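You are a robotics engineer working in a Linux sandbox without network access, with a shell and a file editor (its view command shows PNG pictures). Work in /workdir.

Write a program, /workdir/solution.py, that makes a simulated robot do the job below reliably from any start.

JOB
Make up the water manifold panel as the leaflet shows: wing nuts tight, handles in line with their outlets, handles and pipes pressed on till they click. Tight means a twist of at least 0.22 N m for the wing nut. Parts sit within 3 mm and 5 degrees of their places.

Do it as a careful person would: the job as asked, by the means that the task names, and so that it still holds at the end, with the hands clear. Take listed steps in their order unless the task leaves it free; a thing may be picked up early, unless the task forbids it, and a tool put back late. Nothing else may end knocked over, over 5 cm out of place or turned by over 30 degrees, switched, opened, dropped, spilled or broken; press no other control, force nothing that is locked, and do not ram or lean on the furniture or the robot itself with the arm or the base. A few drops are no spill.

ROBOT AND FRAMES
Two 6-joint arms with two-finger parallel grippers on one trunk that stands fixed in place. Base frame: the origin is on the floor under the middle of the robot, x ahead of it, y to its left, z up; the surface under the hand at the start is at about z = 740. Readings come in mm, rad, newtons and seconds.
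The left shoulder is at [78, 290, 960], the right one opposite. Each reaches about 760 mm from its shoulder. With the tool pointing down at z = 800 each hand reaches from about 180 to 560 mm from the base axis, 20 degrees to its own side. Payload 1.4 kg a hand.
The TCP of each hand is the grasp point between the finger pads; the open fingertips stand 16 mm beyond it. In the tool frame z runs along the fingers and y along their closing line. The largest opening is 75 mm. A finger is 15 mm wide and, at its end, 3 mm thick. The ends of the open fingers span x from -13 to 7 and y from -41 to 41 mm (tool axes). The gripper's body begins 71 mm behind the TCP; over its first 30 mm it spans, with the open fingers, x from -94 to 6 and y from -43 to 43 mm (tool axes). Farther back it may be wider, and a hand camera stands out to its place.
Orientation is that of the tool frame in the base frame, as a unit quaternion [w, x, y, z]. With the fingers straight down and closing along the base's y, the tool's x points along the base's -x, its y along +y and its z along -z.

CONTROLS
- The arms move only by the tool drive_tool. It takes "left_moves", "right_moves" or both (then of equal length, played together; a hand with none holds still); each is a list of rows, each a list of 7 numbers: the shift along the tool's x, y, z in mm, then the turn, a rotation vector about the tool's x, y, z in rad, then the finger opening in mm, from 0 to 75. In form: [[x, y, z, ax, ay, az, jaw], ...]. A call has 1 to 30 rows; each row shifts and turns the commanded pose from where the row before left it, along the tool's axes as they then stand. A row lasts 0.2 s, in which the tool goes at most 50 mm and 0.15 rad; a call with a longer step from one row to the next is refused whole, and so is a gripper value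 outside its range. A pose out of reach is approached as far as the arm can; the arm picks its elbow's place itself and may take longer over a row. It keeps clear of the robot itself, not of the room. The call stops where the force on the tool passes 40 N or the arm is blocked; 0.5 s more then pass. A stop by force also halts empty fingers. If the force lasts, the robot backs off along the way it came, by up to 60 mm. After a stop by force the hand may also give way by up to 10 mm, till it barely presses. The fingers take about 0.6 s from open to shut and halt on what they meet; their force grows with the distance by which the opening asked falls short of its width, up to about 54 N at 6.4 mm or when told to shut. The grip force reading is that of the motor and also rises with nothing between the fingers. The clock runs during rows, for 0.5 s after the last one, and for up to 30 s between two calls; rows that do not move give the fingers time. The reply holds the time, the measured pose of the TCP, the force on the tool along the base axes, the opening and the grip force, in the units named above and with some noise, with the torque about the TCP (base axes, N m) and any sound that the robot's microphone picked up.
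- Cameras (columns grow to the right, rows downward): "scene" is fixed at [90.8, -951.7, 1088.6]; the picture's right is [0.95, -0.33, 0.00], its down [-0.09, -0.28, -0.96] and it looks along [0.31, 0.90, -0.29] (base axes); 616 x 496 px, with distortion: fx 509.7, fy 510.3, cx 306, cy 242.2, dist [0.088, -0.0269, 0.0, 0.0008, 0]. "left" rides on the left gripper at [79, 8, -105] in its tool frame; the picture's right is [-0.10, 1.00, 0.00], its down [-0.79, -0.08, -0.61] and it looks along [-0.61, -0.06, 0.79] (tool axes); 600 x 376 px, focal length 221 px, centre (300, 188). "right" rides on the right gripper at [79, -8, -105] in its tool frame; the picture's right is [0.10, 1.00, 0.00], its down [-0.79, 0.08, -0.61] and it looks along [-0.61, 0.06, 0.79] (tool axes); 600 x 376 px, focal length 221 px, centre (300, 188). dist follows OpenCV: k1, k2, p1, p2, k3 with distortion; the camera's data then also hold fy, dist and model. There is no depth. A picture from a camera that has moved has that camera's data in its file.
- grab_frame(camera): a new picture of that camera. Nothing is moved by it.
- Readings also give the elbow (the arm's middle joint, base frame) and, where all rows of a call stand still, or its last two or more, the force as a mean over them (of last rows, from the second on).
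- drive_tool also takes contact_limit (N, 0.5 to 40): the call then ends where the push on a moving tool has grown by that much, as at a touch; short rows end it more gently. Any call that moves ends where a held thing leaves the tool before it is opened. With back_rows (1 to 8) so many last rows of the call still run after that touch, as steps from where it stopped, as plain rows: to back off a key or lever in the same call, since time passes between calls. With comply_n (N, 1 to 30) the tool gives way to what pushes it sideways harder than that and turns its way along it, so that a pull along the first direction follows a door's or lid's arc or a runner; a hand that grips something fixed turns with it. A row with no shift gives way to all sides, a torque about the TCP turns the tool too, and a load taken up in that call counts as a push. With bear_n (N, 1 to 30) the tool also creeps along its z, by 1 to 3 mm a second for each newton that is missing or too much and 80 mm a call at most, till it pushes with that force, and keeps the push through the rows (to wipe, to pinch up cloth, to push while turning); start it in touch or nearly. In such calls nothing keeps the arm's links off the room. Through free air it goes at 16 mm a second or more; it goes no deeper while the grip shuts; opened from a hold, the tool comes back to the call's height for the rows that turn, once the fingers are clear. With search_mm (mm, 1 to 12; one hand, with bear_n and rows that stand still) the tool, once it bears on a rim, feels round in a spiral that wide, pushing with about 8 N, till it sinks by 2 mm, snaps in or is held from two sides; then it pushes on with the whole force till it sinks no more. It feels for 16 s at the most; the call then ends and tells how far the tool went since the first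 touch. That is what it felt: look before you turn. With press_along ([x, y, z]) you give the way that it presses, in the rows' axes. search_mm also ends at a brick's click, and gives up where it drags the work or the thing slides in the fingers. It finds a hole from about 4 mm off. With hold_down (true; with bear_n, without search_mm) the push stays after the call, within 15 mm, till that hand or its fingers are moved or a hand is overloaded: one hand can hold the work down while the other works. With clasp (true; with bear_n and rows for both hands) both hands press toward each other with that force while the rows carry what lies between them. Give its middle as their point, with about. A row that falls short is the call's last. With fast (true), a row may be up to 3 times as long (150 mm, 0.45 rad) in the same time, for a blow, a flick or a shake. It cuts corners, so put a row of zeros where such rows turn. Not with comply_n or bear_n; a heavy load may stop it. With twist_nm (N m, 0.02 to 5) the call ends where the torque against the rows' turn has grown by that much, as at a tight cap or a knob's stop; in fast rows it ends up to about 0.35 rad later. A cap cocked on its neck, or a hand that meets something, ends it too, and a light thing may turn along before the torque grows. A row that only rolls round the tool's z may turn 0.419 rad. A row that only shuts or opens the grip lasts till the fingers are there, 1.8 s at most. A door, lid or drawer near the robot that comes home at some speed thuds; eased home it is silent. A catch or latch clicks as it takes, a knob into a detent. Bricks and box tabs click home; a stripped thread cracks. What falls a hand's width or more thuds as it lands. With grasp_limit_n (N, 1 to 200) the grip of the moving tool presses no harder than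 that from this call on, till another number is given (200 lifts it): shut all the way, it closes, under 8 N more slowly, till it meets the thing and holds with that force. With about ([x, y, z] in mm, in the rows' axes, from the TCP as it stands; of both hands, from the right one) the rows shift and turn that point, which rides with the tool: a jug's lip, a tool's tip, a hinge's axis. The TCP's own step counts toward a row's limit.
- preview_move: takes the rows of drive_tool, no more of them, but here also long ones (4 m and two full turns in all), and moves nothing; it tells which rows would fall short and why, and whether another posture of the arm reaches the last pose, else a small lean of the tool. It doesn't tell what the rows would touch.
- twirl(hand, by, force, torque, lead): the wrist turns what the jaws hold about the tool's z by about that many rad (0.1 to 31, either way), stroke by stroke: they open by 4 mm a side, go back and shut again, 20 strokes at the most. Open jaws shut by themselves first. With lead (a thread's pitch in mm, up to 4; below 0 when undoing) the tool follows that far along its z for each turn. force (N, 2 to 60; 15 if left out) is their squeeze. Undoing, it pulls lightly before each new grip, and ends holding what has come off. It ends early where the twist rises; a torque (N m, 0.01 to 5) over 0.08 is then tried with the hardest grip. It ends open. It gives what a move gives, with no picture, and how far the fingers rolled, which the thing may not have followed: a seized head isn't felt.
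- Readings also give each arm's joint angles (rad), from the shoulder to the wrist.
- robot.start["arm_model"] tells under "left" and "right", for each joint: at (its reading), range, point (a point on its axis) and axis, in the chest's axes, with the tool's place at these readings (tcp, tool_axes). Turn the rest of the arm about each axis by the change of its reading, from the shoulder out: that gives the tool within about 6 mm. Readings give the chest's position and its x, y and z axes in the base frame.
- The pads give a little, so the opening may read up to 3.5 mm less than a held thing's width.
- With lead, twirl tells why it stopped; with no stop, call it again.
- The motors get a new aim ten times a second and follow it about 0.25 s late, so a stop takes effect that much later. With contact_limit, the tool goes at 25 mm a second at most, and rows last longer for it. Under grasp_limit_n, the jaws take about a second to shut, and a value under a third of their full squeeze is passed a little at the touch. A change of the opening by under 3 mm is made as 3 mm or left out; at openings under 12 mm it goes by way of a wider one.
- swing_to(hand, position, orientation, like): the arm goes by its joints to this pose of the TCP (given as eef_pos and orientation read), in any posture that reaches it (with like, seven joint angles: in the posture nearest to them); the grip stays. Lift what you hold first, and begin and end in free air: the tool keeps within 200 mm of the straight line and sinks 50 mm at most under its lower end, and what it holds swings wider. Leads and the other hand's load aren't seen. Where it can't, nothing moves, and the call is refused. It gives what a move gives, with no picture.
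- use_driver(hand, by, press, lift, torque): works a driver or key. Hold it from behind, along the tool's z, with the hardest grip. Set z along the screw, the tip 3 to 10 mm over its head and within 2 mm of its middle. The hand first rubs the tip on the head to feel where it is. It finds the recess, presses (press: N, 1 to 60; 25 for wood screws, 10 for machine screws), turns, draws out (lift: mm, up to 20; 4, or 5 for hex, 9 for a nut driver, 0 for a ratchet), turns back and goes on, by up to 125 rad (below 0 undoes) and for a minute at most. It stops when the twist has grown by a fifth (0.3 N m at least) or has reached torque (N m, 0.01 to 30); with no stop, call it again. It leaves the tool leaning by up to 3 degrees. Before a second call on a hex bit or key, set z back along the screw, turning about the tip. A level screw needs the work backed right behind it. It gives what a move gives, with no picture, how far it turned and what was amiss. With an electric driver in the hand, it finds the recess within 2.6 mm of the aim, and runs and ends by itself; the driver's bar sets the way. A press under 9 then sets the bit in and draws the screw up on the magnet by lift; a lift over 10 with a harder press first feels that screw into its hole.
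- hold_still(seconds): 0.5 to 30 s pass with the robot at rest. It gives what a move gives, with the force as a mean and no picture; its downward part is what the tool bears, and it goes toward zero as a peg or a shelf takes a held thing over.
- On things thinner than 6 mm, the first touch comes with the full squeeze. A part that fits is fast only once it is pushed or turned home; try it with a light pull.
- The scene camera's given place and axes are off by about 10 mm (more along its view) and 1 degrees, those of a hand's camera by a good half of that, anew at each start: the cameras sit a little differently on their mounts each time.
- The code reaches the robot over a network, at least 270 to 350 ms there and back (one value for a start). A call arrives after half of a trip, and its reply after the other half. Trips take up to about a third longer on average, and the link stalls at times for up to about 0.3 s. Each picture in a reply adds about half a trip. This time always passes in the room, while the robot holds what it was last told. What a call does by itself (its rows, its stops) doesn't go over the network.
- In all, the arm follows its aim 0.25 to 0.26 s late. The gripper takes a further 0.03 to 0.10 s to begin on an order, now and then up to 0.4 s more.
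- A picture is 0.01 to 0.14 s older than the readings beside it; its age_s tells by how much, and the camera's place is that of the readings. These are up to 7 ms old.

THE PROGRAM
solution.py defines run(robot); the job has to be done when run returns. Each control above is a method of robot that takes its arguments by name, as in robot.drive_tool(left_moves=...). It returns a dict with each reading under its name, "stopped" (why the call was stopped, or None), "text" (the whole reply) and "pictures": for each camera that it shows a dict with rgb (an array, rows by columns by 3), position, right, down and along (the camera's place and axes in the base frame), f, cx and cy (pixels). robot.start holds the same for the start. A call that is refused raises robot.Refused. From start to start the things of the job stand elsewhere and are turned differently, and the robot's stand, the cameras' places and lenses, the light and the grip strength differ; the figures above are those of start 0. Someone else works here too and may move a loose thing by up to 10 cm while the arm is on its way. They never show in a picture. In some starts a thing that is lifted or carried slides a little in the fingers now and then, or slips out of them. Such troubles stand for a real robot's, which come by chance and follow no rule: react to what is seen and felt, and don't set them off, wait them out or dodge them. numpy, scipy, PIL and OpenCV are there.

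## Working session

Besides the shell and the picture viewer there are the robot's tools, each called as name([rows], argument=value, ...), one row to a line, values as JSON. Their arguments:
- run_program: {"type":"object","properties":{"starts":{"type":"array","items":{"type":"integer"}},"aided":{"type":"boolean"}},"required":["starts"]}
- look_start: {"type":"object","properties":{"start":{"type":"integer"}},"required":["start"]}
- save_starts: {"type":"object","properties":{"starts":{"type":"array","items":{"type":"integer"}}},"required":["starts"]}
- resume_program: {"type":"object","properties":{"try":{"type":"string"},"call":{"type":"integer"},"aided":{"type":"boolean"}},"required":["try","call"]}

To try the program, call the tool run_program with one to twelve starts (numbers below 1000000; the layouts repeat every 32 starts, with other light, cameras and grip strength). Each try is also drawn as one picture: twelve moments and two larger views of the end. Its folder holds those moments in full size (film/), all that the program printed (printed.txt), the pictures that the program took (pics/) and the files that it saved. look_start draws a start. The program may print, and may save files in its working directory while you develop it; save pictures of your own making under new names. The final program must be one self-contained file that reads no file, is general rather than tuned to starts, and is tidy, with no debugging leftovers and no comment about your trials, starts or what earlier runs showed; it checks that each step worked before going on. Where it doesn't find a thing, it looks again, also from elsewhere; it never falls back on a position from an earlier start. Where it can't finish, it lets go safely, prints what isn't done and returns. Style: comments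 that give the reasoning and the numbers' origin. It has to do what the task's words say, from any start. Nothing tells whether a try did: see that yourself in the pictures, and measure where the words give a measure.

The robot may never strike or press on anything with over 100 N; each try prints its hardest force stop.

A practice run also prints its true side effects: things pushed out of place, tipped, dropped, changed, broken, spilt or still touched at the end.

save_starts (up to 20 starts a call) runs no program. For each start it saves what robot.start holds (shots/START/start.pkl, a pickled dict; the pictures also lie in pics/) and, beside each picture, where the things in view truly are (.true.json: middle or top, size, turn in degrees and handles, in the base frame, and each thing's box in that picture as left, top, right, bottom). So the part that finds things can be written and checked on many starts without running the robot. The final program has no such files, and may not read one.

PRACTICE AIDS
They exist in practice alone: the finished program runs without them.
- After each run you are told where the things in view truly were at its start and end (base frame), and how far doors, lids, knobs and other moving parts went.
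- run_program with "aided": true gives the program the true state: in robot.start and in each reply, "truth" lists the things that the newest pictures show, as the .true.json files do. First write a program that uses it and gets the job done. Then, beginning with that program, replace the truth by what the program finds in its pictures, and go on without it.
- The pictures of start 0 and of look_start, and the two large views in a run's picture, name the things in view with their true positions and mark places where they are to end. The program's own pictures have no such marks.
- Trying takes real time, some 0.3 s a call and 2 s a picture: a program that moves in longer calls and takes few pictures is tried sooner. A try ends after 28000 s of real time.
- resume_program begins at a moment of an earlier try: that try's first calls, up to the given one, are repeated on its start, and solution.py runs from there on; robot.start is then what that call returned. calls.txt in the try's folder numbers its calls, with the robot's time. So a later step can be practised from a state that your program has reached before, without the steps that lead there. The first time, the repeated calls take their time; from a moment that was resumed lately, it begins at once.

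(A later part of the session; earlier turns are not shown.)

```bash
cd /workdir; cat src/world.py
```

```text
# ---------------------------------------------------------------- where things are

def adjoint(T):
    """Turns a small motion (turn, shift) in T's own axes into one about the base's origin."""
    A = np.zeros((6, 6))
    A[:3, :3] = A[3:, 3:] = T[:3, :3]
    A[3:, :3] = np.cross(np.eye(3), T[:3, 3]) @ T[:3, :3]
    return A


def nudge(step):
    return pose(rot(step[:3]), step[3:])


def spread(up, yaw, tilt, level, height):
    """The covariance of a pose, from its deviations about and along an axis and across it."""
    along = np.outer(up, up)
    across = np.eye(3) - along
    return block_diag(yaw ** 2 * along + tilt ** 2 * across, height ** 2 * along + level ** 2 * across)


def scatter(cov, count):
    scale = np.sqrt(np.diag(cov).clip(1e-18))
    size, axes = np.linalg.eigh(cov / np.outer(scale, scale))
    return DICE.normal(size=(count, len(cov))) * np.sqrt(size.clip(0)) @ axes.T * scale


class Thing:
    """A rigid body whose pose is kept relative to its carrier: the room, another thing or a hand."""

    def __init__(self, world, name, shape, size=6, rough=False):
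        self.world, self.name, self.shape, self.rough = world, name, shape, rough
        self.local, self.carrier = None, None
        self.misses = 0   # in how many pictures in a row it was not where I thought
        self.slot = world.allot(self, size)

    @property
    def T(self):
        return self.local if self.carrier is None else self.carrier.T @ self.local

    def shift(self, step):
        if len(step) and self.local is not None:
            self.local = self.local @ nudge(step)

    def jacobian(self):
        J = np.zeros((6, len(self.world.P))) if self.carrier is None else self.carrier.jacobian()
        if self.slot.stop > self.slot.start:
            J[:, self.slot] = adjoint(self.T)
        return J

    def put(self, T, cov, carrier=None):
        """Starts the estimate afresh at this pose in the base frame."""
        self.carrier, self.local = carrier, T if carrier is None else inv(carrier.T) @ T
        P = self.world.P
        P[self.slot] = P[:, self.slot] = 0
        P[self.slot, self.slot] = cov

    def loosen(self, cov):
        self.world.P[self.slot, self.slot] += cov


class Ghost:
    """A shape at a pose relative to a thing, outside the filter."""
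    rough = False

    def __init__(self, shape, local, carrier):
        self.shape, self.local, self.carrier = shape, local, carrier

    @property
    def T(self):
        return self.carrier.T @ self.local


class Limb:
    """An arm as it truly stands: the readings, corrected by what its pictures have shown.

    The errors are the base's pose, each joint's zero and give under weight, a passing
    error in each joint that fades as the arm moves on, and the camera's seat."""
    BASE, ZERO, GIVE, PLAY, MOUNT = (slice(i, i + 6) for i in range(0, 30, 6))
    USUAL = np.r_[0, -0.015, 0, 0, 0, 0, np.zeros(6), 0, 0.001, 0.001, 0.008, 0.015, 0.005, np.zeros(12)]
    SIGMA = np.r_[[0.015] * 3, [6] * 3, [0.03] * 6, 0, 0.001, 0.002, 0.008, 0.01, 0.01,
                  0.0015, 0.0015, 0.0015, 0.003, 0.003, 0.003, [0.008] * 3, [5.5] * 3]
    MASSES = 1.5, 1.0, 0.5, 0.4, 0.7   # kg, upper arm to gripper, as is usual for such an arm

    def __init__(self, world, start, hand):
        self.world, self.hand = world, hand
        self.chain = Chain(start, hand)
        self.mount = inv(self.chain.home) @ camera_pose(start['pictures'][hand])
        self.slot = world.allot(self, 30)
        self.play = slice(self.slot.start + self.PLAY.start, self.slot.start + self.PLAY.stop)
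        self.error = self.USUAL.copy()
        world.P[self.slot, self.slot] = np.diag(self.SIGMA ** 2)
        self.q = self.q_seen = self.chain.at.copy()
        self.load, self._T, self.balance = 0.0, None, np.ones(3, 'f4')
        self.opening = np.inf
        self.fingers, self.palm = Thing(world, 'fingers', None, 0), Thing(world, 'palm', None, 0, rough=True)
        for part in self.fingers, self.palm:
            part.carrier, part.local = self, np.eye(4)
        self.set(self.q, start[hand + '_opening'])

    def set(self, q, opening=None):
        self.q, self._T = np.array(q), None
        if opening is not None and abs(opening - self.opening) > 0.05:
            self.opening = opening
            self.fingers.shape, self.palm.shape = fingers_shape(max(opening, 0)), palm_shape(max(opening, 0))

    def shift(self, step):
        self.error, self._T = self.error + step, None

    def _joints(self, q):
        F = np.array(self.chain.frames(q))
        points = np.einsum('jab,jb->ja', F[:, :3, :3], self.chain.point) + F[:, :3, 3]
        return points, np.einsum('jab,jb->ja', F[:, :3, :3], self.chain.axis), F[-1] @ self.chain.home

    def _torques(self, q):
        """What gravity puts on each joint, in N m."""
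        p, axes, T = self._joints(q)
        gripper = carry(T, np.array([[-40, 0, -95]]))[0]
        centres = np.array([(p[1] + p[2]) / 2, (p[2] + p[3]) / 2, p[4], p[5], gripper, T[:3, 3]])
        weight = np.array([*self.MASSES, self.load])[:, None] * -9.81e-3 * UP
        return np.array([np.cross(centres[max(j - 1, 0):] - p[j], weight[max(j - 1, 0):]).sum(0) @ axes[j]
                         for j in range(6)])

    def _bend(self, q):
        return self.error[self.ZERO] + self.error[self.PLAY] + self.error[self.GIVE] * self._torques(q)

    def _base(self):
        foot = pose(None, self.chain.point[0])
        return foot @ nudge(self.error[self.BASE]) @ inv(foot)

    def true(self, q):
        return self._base() @ self.chain.fk(q + self._bend(q))

    def reading(self, T):
        """The joint readings at which the tool truly has this pose."""
        true = self.chain.ik(inv(self._base()) @ T)[0]
        return true - self._bend(true - self._bend(true))

    def room(self, T):
        """How far from the joints' limits these true poses are, in rad."""
        true, _ = self.chain.ik(inv(self._base()) @ T)
        q = true - self._bend(self.q)
        limits = np.minimum(q - self.chain.lo, self.chain.hi - q).min(-1)
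        # A nearly straight elbow cannot be placed finely, and what reach is left goes with the square of its bend.
        return np.minimum(limits, ((q[..., 2] - self.chain.zero[2]) ** 2 - 0.38 ** 2) / 2)

    @property
    def T(self):
        if self._T is None:
            self._T = self.true(self.q)
        return self._T

    @property
    def lens(self):
        return self.mount @ nudge(self.error[self.MOUNT])

    @property
    def camera(self):
        return self.T @ self.lens

    def jacobian(self, camera=False):
        p, axes, _ = self._joints(self.q + self._bend(self.q))
        joints = adjoint(self._base()) @ np.hstack([axes, np.cross(p, axes)]).T
        J = np.zeros((6, len(self.world.P)))
        J[:, self.slot] = np.hstack([adjoint(self._base() @ pose(None, self.chain.point[0])), joints,
                                     joints * self._torques(self.q), joints, adjoint(self.camera) * camera])
        return J

    def loosen(self, times):
        self.world.P[self.play, self.play] += np.diag((times * self.SIGMA[self.PLAY]) ** 2)

    def age(self):
        """Lets the passing error fade by the way that the arm has gone since the last picture."""
        keep = 0.95 * np.exp(-np.linalg.norm(self.q - self.q_seen) / 0.5)
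        self.q_seen = self.q.copy()
        self.world.P[self.play] *= keep
        self.world.P[:, self.play] *= keep
        self.loosen(np.sqrt(1 - keep ** 2))
        self.error[self.PLAY] *= keep
        self._T = None


def camera_pose(picture):
    axes = np.array([picture['right'], picture['down'], picture['along']]).T
    return pose(Rot.from_matrix(axes).as_matrix(), picture['position'])


# The tint of each stuff (red against green, yellow against blue) and how far it strays.
TINTS = {RED: (0.35, 0.23, 0.13, 0.13), BLUE: (-0.09, -0.28, 0.06, 0.11), WOOD: (0.08, 0.17, 0.04, 0.055),
         MAT: (-0.01, 0.035, 0.03, 0.05), GREY: (0.02, 0.045, 0.035, 0.05), STEEL: (0.03, 0.05, 0.06, 0.09),
         BRASS: (0.12, 0.32, 0.09, 0.12), BLACK: (0.015, 0.04, 0.04, 0.055), HAND: (0.01, 0.01, 0.09, 0.12)}


def tint(rgb):
    r, g, b = np.moveaxis(np.asarray(rgb, 'f4'), -1, 0)
    total = r + g + b + 12   # the 12 calms the grain in the darkest pixels
    return np.stack([(r - g) / total, (r + g - 2 * b) / total / 3 ** 0.5], -1)


def gloom(rgb):
    """From 0 to 1: how far a pixel may be black stuff whatever its tint, as that mirrors what is near."""
    return 1 / (1 + (rgb.sum(-1, keepdims=True) / 150) ** 2)


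class View:
    """One picture of a hand's camera."""

    def __init__(self, limb, picture):
        self.limb, self.rgb = limb, np.ascontiguousarray(picture['rgb'][..., :3])
        self.f = picture['f']
        self.centre = np.array([picture['cx'], picture['cy']]) - 0.5   # pixel centres lie on whole numbers
        self.size = np.array(self.rgb.shape[1::-1])
        self.report = {}   # for each thing the share of its edges that were matched, and their length
        self.light = 250   # the sum of the mat's three colours; about this, where no mat is in sight

    @property
    def floats(self):
        return self.rgb.astype('f4')

    def anchor(self, thing):
        """Keeps the camera's pose relative to a thing, so that it follows later corrections."""
        self.ground, self.local = thing, inv(thing.T) @ self.limb.camera
        self.fingers = [Ghost(part.shape, inv(thing.T) @ part.T, thing) for part in (self.limb.fingers, self.limb.palm)]

    @property
    def camera(self):
        return self.ground.T @ self.local

    def share(self, *things):
        """The matched share of these things' edges, or None where too little of them is in sight."""
        seen = np.array([self.report[t] for t in things if t in self.report]).reshape(-1, 2)
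        return np.average(seen[:, 0], weights=seen[:, 1]) if seen[:, 1].sum() > 25 else None

    def project(self, p):
        return p[..., :2] / np.maximum(p[..., 2:], 1) * self.f + self.centre

    def rays(self, uv):
        return unit(np.concatenate([(uv - self.centre) / self.f, np.ones(uv.shape[:-1] + (1,))], -1))

    def inside(self, uv, margin=2):
        return ((uv >= margin) & (uv <= self.size - 1 - margin)).all(-1)


def cast(things, eye, rays):
    """Distance, stuff, normal and index of the thing that each ray meets first."""
    depth, stuff = np.full(len(rays), np.inf), np.zeros(len(rays), int)
    normal, which = np.zeros_like(rays), np.full(len(rays), -1)
    for k, thing in enumerate(things):
        T = thing.T
        d, s, n = thing.shape.cast((eye - T[:3, 3]) @ T[:3, :3], rays @ T[:3, :3])
        first = d < depth
        depth[first], stuff[first], normal[first], which[first] = d[first], s[first], n[first] @ T[:3, :3].T, k
    return depth, stuff, normal, which


class Edges:
    """The things' edges as a camera should see them, and the edges near them in its picture."""

    def __init__(self, view, things, reach):
        C, scenery = view.limb.camera, things + [t for t in view.limb.world.things() if t not in things]
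        found = []
        for k, thing in enumerate(things):
            M = inv(C) @ thing.T
            e = thing.shape.edges[thing.shape.outline(inv(M)[:3, 3])]
            p = carry(M, e[:, 0])
            uv = view.project(p)
            run = view.project(p + e[:, 1] @ M[:3, :3].T) - uv
            found.append(np.c_[np.full(len(p), k), p, uv, run][(p[:, 2] > 25) & view.inside(uv, 3)])
        a = np.vstack(found)
        length = np.linalg.norm(a[:, 6:], axis=1) + 1e-9
        n = a[:, [7, 6]] * [1, -1] / length[:, None]
        uv = a[:, 4:6]
        rays = view.rays(np.vstack([uv, uv - 0.9 * n, uv + 0.9 * n])) @ C[:3, :3].T
        depth, stuff, normal, which = cast(scenery, C[:3, 3], rays)
        stuff, normal, which = stuff.reshape(3, -1), normal.reshape(3, -1, 3), which.reshape(3, -1)
        border = (stuff[1] != stuff[2]) | (which[1] != which[2]) & (stuff[1] != HAND)
        crease = ~border & ((normal[1] * normal[2]).sum(1) < 0.5) & (stuff[1] != HAND)
        keep = (depth[:len(a)] > np.linalg.norm(a[:, 1:4], axis=1) - 0.5) & (border | crease)
        keep &= (which[1:] == a[:, 0]).any(0) & ~np.array([t.rough for t in scenery] + [False])[which[1:]].any(0)
        self.which, self.uv, self.n = a[keep, 0].astype(int), uv[keep], n[keep]
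        # Neighbours closer than 2.5 pixels tell the same. Creases are rounded and count less, but for
        # the black bars': those are their clearest edges, and easily taken for their outline.
        self.stuff, self.sharp = stuff[1:, keep], (border | (stuff[1] == BLACK))[keep]
        self.weight = np.minimum(length[keep] / 2.5, 1) * np.where(self.sharp, 1, 0.2)
        p = a[keep, 1:4]
        pull = np.c_[self.n, -(self.n * p[:, :2]).sum(1) / p[:, 2]] * view.f / p[:, 2:] @ C[:3, :3].T
        self.points = carry(C, p)
        self.J = np.c_[np.cross(self.points, pull), pull]   # pixels across the edge for a motion about the origin
        if len(p):
            self._search(view, reach)

    def _search(self, view, reach):
        t = np.arange(-np.ceil(reach) - 3, np.ceil(reach) + 3.1, 0.5)
        at = (self.uv[:, None] + self.n[:, None] * t[:, None]).astype('f4')
        line = cv2.remap(view.floats, at, None, cv2.INTER_CUBIC, borderMode=cv2.BORDER_REPLICATE).clip(0)
        slope = np.linalg.norm(gaussian_filter1d(line, 1.3, 1, order=1), axis=2) * 2
        smooth = gaussian_filter1d(line, 1.3, 1)
        tints = tint(smooth * view.limb.balance)
        left, mid, right = slope[:, 4:-6], slope[:, 5:-5], slope[:, 6:-4]
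        self.offset = t[5:-5] + (0.25 * (left - right) / np.minimum(left + right - 2 * mid, -1e-3)).clip(-0.3, 0.3)
        # An edge counts by its contrast, and by how well the colours 2 pixels to either side suit the model.
        faint = 2.5 + 0.025 * smooth[:, 5:-5].sum(2)
        self.score = ((mid >= left) & (mid > right)) * mid ** 2 / (mid ** 2 + faint ** 2)
        table = np.array([TINTS.get(s, (0, 0, 9, 9)) for s in range(HAND + 1)], 'f4')
        sides, usual = (tints[:, 1:-9], tints[:, 9:-1]), table[self.stuff][:, :, None]
        wanted = (usual[1] - usual[0])[..., :2] * (usual[..., 2:] < 1).all(0)
        size = (wanted ** 2).sum(2) + 1e-9
        dark = gloom(smooth)
        for seen, own, toward, stuff, dim in zip(sides, usual, (wanted, -wanted), self.stuff,
                                                 (dark[:, 1:-9], dark[:, 9:-1])):
            off = (seen - own[..., :2]) * (1 - dim * (stuff == BLACK)[:, None, None])
            off -= toward * ((off * toward).sum(2) / size).clip(0, 0.35)[..., None]   # colour bleeds over an edge
            self.score *= (0.08 + np.exp(-0.5 * ((off / own[..., 2:]) ** 2).sum(2))).clip(0, 0.5) / 0.5
        darker = (self.stuff[0] == HAND) * 1. - (self.stuff[1] == HAND)   # the fingers are darker than most things
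        self.score *= np.where(darker[:, None] * (smooth[:, 9:-1] - smooth[:, 1:-9]).sum(2) < 0, 0.3, 1)
        share = ((sides[1] - sides[0]) * wanted).sum(2) / size
        self.score *= np.where(size > 0.01, (share * 3.5).clip(0.03, 1), 1)

    def pick(self, expected, width):
        """Each sample's best edge within about this width of where it is expected, and its score."""
        vote = self.score * np.exp(-0.5 * ((self.offset - expected[:, None]) / width[:, None]) ** 2)
        best = np.arange(len(vote)), vote.argmax(1)
        return self.offset[best], self.score[best]

    def trial(self, rows, mean, cov, doubt):
        """The motion that puts most samples on edges, by ever narrower random trials, and that share."""
        J, middle = self.J[rows], self.score.shape[1] // 2
        x, width = mean + scatter(cov, int(min(500 * doubt, 5000))), min(0.6 * doubt, 3.5)
        while True:
            table = gaussian_filter1d(maximum_filter1d(self.score[rows], 2 * int(width * 1.3) + 1, 1), width, 1)
            table[:, [0, -1]] = 0
            at = np.rint(2 * x @ J.T + middle).astype(int).clip(0, 2 * middle)
            share = table[np.arange(len(J)), at] @ self.weight[rows] / self.weight[rows].sum()
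            x = x[np.argsort(-share)[:50]]
            if width < 0.9:
                return x[0], share.max()
            near = np.linalg.solve(np.eye(6) + cov @ J.T @ J * 6 / len(J) / width ** 2, cov)
            x, width = np.vstack([x, np.repeat(x, 30, 0) + scatter(near, 1500)]), width * 0.75


class World:
    """One Kalman filter over the errors of both arms and the poses of all things."""

    def __init__(self):
        self.P, self.members = np.zeros((0, 0)), []

    def allot(self, member, size):
        self.members.append(member)
        self.P = np.pad(self.P, (0, size))
        return slice(len(self.P) - size, len(self.P))

    def things(self):
        return [m for m in self.members if isinstance(m, Thing) and m.local is not None]

    def shift(self, step):
        for member in self.members:
            member.shift(step[member.slot])

    def save(self):
        return self.P.copy(), [m.error.copy() if isinstance(m, Limb) else m.local for m in self.members]

    def restore(self, saved):
        self.P = saved[0].copy()
        for member, state in zip(self.members, saved[1]):
            if isinstance(member, Limb):
                member.shift(state - member.error)
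            else:
                member.local = state

    def _solve(self, H, b):
        used = np.nonzero(H.any(0))[0]
        gain = self.P[:, used] @ np.linalg.inv(np.eye(len(used)) + H[np.ix_(used, used)] @ self.P[np.ix_(used, used)])
        return gain @ b[used], gain @ H[np.ix_(used, used)] @ self.P[used]

    def measure(self, J, miss, sigma):
        """A plain update: rows J of the state miss what was measured by so much."""
        step, gained = self._solve(J.T @ J / sigma ** 2, J.T @ miss / sigma ** 2)
        self.shift(step)
        self.P -= (gained + gained.T) / 2

    def _guess(self, edges, groups):
        """A first estimate for the fit: the things are tried in turn, the largest first."""
        P, estimate = self.P.copy(), np.zeros(len(self.P))
        for _, rows, A in sorted(groups, key=lambda group: -edges.weight[group[1]].sum()):
            rows = np.nonzero(rows & edges.sharp)[0]
            rows = rows[::len(rows) // 150 + 1]
            mean, cov, J = A @ estimate, A @ P @ A.T, edges.J[rows]
            doubt = np.sqrt(((J @ cov) * J).sum() / max(len(rows), 1))
            if doubt > 0.8 and len(rows) > 12:
                motion, share = edges.trial(rows, mean, cov, doubt)
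                if share > 0.3:
                    H = 12 * J.T @ J / len(rows)
                    gain = P @ A.T @ np.linalg.solve(H @ cov + np.eye(6), H)
                    estimate, P = estimate + gain @ (motion - mean), P - gain @ A @ P
        return estimate

    def fit(self, view, things, rounds=2, reach=18):
        """Fits the things' edges to a picture; returns each one's matched share and edge length."""
        limb = view.limb
        total, gained, width, report = np.zeros(len(self.P)), 0 * self.P, 3.5, {}
        for turn in range(rounds):
            edges = Edges(view, things, 3 if turn else reach)
            if not len(edges.uv):
                break
            lens = limb.jacobian(camera=True)
            groups = [(things[k], edges.which == k, things[k].jacobian() - lens) for k in np.unique(edges.which)]
            estimate = total if turn else self._guess(edges, groups)
            doubt, expected = np.zeros((2, len(edges.uv)))
            for _, rows, A in groups:
                doubt[rows] = ((edges.J[rows] @ (A @ self.P @ A.T)) * edges.J[rows]).sum(1)
                expected[rows] = edges.J[rows] @ (A @ (estimate - total))
            doubt = 1 + 2 * np.sqrt(doubt.clip(0))
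            for _ in range(4):
                near = np.minimum(doubt, width)
                offset, score = edges.pick(expected, near)
                weight = edges.weight * score / (1 + (2 * (offset - expected) / near) ** 2) ** 2 / 0.5 ** 2
                weight *= edges.sharp | (near < 2)
                H, b = np.zeros_like(self.P), np.zeros(len(self.P))
                for _, rows, A in groups:
                    JW = edges.J[rows].T * weight[rows]
                    info = JW @ edges.J[rows]
                    soft = np.linalg.inv(np.eye(6) + info @ self._shared(edges.points[rows], view))
                    H += A.T @ soft @ info @ A
                    b += A.T @ soft @ JW @ offset[rows]
                estimate, gained = self._solve(H, b + H @ total)
                for _, rows, A in groups:
                    expected[rows] = edges.J[rows] @ (A @ (estimate - total))
                width = max(width * 0.85, 1.2)
            self.shift(estimate - total)
            total = estimate
            offset, score = edges.pick(expected, np.ones(len(expected)))
            good = np.minimum(score * 2, 1) * (abs(offset - expected) < 1)
            report = {thing: (np.average(good[rows], weights=edges.weight[rows]), edges.weight[rows].sum() * 2.5)
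                      for thing, rows, _ in groups}
        self.P -= (gained + gained.T) / 2
        return report

    def even_out(self, view):
        """Sets the camera's white balance so that the mat has its usual tint."""
        uv = np.mgrid[10:view.size[0]:12, 5:view.size[1]:12].reshape(2, -1).T
        C = view.limb.camera
        mat = uv[cast(self.things(), C[:3, 3], view.rays(uv) @ C[:3, :3].T)[1] == MAT]
        if len(mat) > 40:
            rgb = view.floats[mat[:, 1], mat[:, 0]] + 4
            view.light = np.median(rgb.sum(1))
            gains = np.array([0.34, 0.35, 0.31]) / np.median(rgb / rgb.sum(1, keepdims=True), 0)
            view.limb.balance += 0.4 * (gains.clip(0.85, 1.15) - view.limb.balance).astype('f4')

    @staticmethod
    def _shared(points, view):
        """The error that all edges of a thing share in one picture (blur, light, my models): 0.25 pixel."""
        middle = points.mean(0)
        sight = middle - view.limb.camera[:3, 3]
        mm = 0.25 * np.linalg.norm(sight) / view.f
        size = points.std(0).sum() * 1.5 + 3
        A = adjoint(pose(None, middle))
        deep = max(mm * np.linalg.norm(sight) / size, mm)
        return A @ spread(unit(sight), 0.5 * mm / size, mm / size, mm, deep) @ A.T
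```

```bash
cd /workdir; cat src/shapes.py; ls runs | tail -12; grep -n -i "trouble\|attempt\|mark" runs/036_start87/trace.txt | tail -50 | cut -c1-200
```

```text
# ---------------------------------------------------------------- the parts
# All sizes are the parts' own, in mm, measured in close pictures of them.

BENCH_Z = 740            # the surface under the hands, from the job's sheet
MAT_Z = BENCH_Z + 14     # the tray's mat
BOARD_Z = MAT_Z + 18     # the top of the panel's board
SEAT_X, SEAT_Z = 30, 25  # a seated manifold's axis, from the middle of the board's top
STUD_Y, STUD_TOP, BAR_Z = 92, 66, 40
BRANCHES = (-50, 0, 50)  # along the manifold
STEM_X, STEM_FOOT, STEM_TOP = 37, 14.4, 25.7   # from the manifold's axis
SOCKET_X, SOCKET_TOP, SOCKET_DEPTH = 78, 32, 20
PIPE_LENGTH = 90
RACK = [(x, 346) for x in (5, 65, 125)]   # the pipes' blocks, from the tray's middle, on either side


def panel_shape():
    """x points to the hot strip, y to the lettering; the origin is the middle of the board's top."""
    parts = [box(WOOD, -130, 130, -135, 135, -18, 0),
             box(RED, 95.4, 121, -75, 75, 0, 5.7), box(BLUE, -121, -95.4, -75, 75, 0, 5.7)]
    for s in (1, -1):
        ys = s * 84.2, s * 100.1
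        parts += [box(GREY, -56, 56, *ys, 0, 10), box(GREY, -12, 12, s * 101, s * 107, 0, 47.5),
                  prism(GREY, 1, [(-14.2, 10), (14.2, 10), (14.2, 25), (12.5, 29), (-12.5, 29), (-14.2, 25)], *ys),
                  rod(STEEL, 2, (0, s * STUD_Y), 2.9, 29, STUD_TOP, sides=12)]
        parts += [prism(GREY, 1, [(k * 46, 10), (k * 56, 10), (k * 56, 28.8), (k * 48, 28.8), (k * 46, 25)], *ys)
                  for k in (1, -1)]
    return Shape(parts)


def manifold_shape(colour):
    """In the panel's axes when seated; the origin is the middle of the body's axis."""
    side = 1 if colour == RED else -1
    parts = [rod(colour, 1, (0, 0), 15.2, -103.7, 103.7),
             rod(colour, 1, (0, 0), 18.9, 77, 82.4), rod(colour, 1, (0, 0), 18.9, -82.4, -77),
             rod(BRASS, 1, (0, 0), 13.3, 103.7, 122, sides=6, phase=0.5),
             rod(BRASS, 1, (0, 0), 12.6, -109.5, -103.7, sides=6, phase=0.5)]
    for y in BRANCHES:
        stem, socket = (side * STEM_X, y), (side * SOCKET_X, y)
        parts += [rod(colour, 0, (y, 0), 10.15, 0, socket[0]),
                  rod(colour, 2, socket, 12.1, -18.6, 11), rod(BRASS, 2, socket, 12.1, 11, SOCKET_TOP),
                  rod(HOLE, 2, socket, 8.8, SOCKET_TOP - 1, SOCKET_TOP + 0.05),
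                  rod(BRASS, 2, stem, 9.2, 8, STEM_FOOT), rod(STEEL, 2, stem, 3.6, STEM_FOOT, STEM_TOP, sides=12)]
    return Shape(parts)


def handle_shape(colour):
    """The blades lie along x, 40 by 10 by 12 with all edges bevelled by 1.5; the origin is the mouth of the hole."""
    def ring(z, inset):
        quarter = [(20 - inset, 3.5 - 0.4 * inset), (18.5 - 0.4 * inset, 5 - inset)]
        half = [(x * k, y) for k in (1, -1) for x, y in quarter[::k]]
        return [(x * k, y * k, z) for k in (1, -1) for x, y in half]

    rings = ring(4, 1.5), ring(5.5, 0), ring(14.5, 0), ring(16, 1.5)
    return Shape([rod(colour, 2, (0, 0), 8, 0, 17.2), rod(HOLE, 2, (0, 0), 4.3, -0.05, 1, sides=12)]
                 + [Solid(colour, lower, upper) for lower, upper in zip(rings, rings[1:])])


def nut_shape():
    """The wings lie along x; the origin is the middle of the hub's underside."""
    wing = np.array([(6.8, 2.3), (12.1, 4), (18.9, 12.2), (18.5, 17), (17.3, 19.7), (12.3, 19.6), (6, 10)])
    return Shape([rod(STEEL, 2, (0, 0), 7.8, 0, 11, taper=0.89), rod(HOLE, 2, (0, 0), 3.35, -0.05, 11.05, sides=12)]
                 + [prism(STEEL, 1, wing * [k, 1], -1.6, 1.6) for k in (1, -1)])


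def bar_shape():
    return Shape([box(BLACK, -52, 52, -8, 8, 0, 11.8), rod(HOLE, 2, (0, 0), 4, -0.05, 11.85, sides=12)])


def pipe_shape(colour):
    return Shape([rod(colour, 2, (0, 0), 8, 0, PIPE_LENGTH),
                  rod(HOLE, 2, (0, 0), 6, PIPE_LENGTH - 1, PIPE_LENGTH + 0.05)])


def tray_shape():
    """The mat with its two end rims and the blocks that hold the pipes."""
    parts = [box(MAT, -163, 163, -393.5, 393.5, -1.1, 0), box(WOOD, -163.2, 163.2, -400.8, 400.8, -14, -1.1)]
    for s in (1, -1):
        parts.append(box(WOOD, -163.2, 163.2, s * 393.2, s * 400.8, -1.1, 13.1))
        parts += [box(WOOD, x - 18, x + 18, s * y - 18, s * y + 18, 0, 20) for x, y in RACK]
    return Shape(parts)


def leaflet_shape():
    """The room kept clear for the leaflet, from its foot on the bench; it leans back by about 28 degrees."""
    return Shape([prism(NONE, 1, [(-4, 0), (135, 300), (220, 300), (220, 0)], -290, 290)])


def brink_shape():
    """A low wall that stands for the bench's front edge, in the tray's axes: nothing may be pushed past it."""
    return Shape([box(NONE, -400, -195, -600, 600, -14, -10)])


def stand_shape():
    """The plate that carries the arms, a little generous: it hides the bench's near edge."""
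    return Shape([box(HAND, 0, 170, -500, 500, 850, 866)])


# A finger's sections: z, then its x from and to and its y from and to, y counted from the pad.
FINGER = np.array([[15.3, -3.6, 5.5, 0.4, 1.5], [13, -6.6, 6, 0.2, 1.8], [10, -9.7, 6.3, 0.1, 2.3],
                   [0, -18, 5.8, 0.2, 4.1], [-12, -28.6, 5.6, 0.6, 6.7], [-26, -40.7, 5.5, 1.5, 12.3],
                   [-40, -55.5, 5.2, 1.7, 18.5]])
ROOT = np.array([[-39, -56, 7, 0.7, 20], [-64, -96, 7, 1.5, 35]])   # likewise, a little generous


def jaws(sections, opening):
    parts = []
    for side in (1, -1):
        rings = [[(x, side * (y + opening / 2), z) for x, y in ((x0, y0), (x1, y0), (x1, y1), (x0, y1))]
                 for z, x0, x1, y0, y1 in sections]
        parts += [Solid(HAND, a, b) for a, b in zip(rings, rings[1:])]
    return parts


def fingers_shape(opening):
    return Shape(jaws(FINGER, opening))


def palm_shape(opening):
    """The fingers' roots, the gripper's body and the wrist: they only hide things."""
    return Shape(jaws(ROOT, opening) + [box(HAND, -96, 8, -66, 66, -72, -64), box(HAND, -96, 8, -45, 45, -104, -72),
                                        box(HAND, -135, -10, -36, 36, -220, -104)])
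035_start22
035_start25
035_start26
035_start27
036_start47
036_start48
036_start56
036_start57
036_start59
036_start60
036_start64
036_start87
47:[125 345s] MARK 01
75:[167 447s] MARK 02
106:[210 582s] MARK 03
140:[264 696s] MARK 04
174:[320 832s] PRINT Trouble: the clamp bar is not right on its seat
216:[383 985s] MARK 05
317:[730 1887s] MARK 06
412:[1041 2745s] MARK 07
444:[1087 2879s] MARK 08
486:[1145 3113s] PRINT Trouble: the red handle has not clicked
512:[1186 3217s] MARK 09
550:[1252 3366s] MARK 10
600:[1342 3576s] MARK 11
783:[1568 4107s] MARK 12
919:[1736 4455s] PRINT Trouble: I do not find a red handle
1033:[1900 4803s] PRINT Trouble: I do not find a red handle
1137:[2045 5129s] PRINT Trouble: I do not find a red handle
1254:[2191 5456s] PRINT Trouble: I do not find a red handle
1380:[2353 5788s] PRINT Trouble: I do not find a red handle
```

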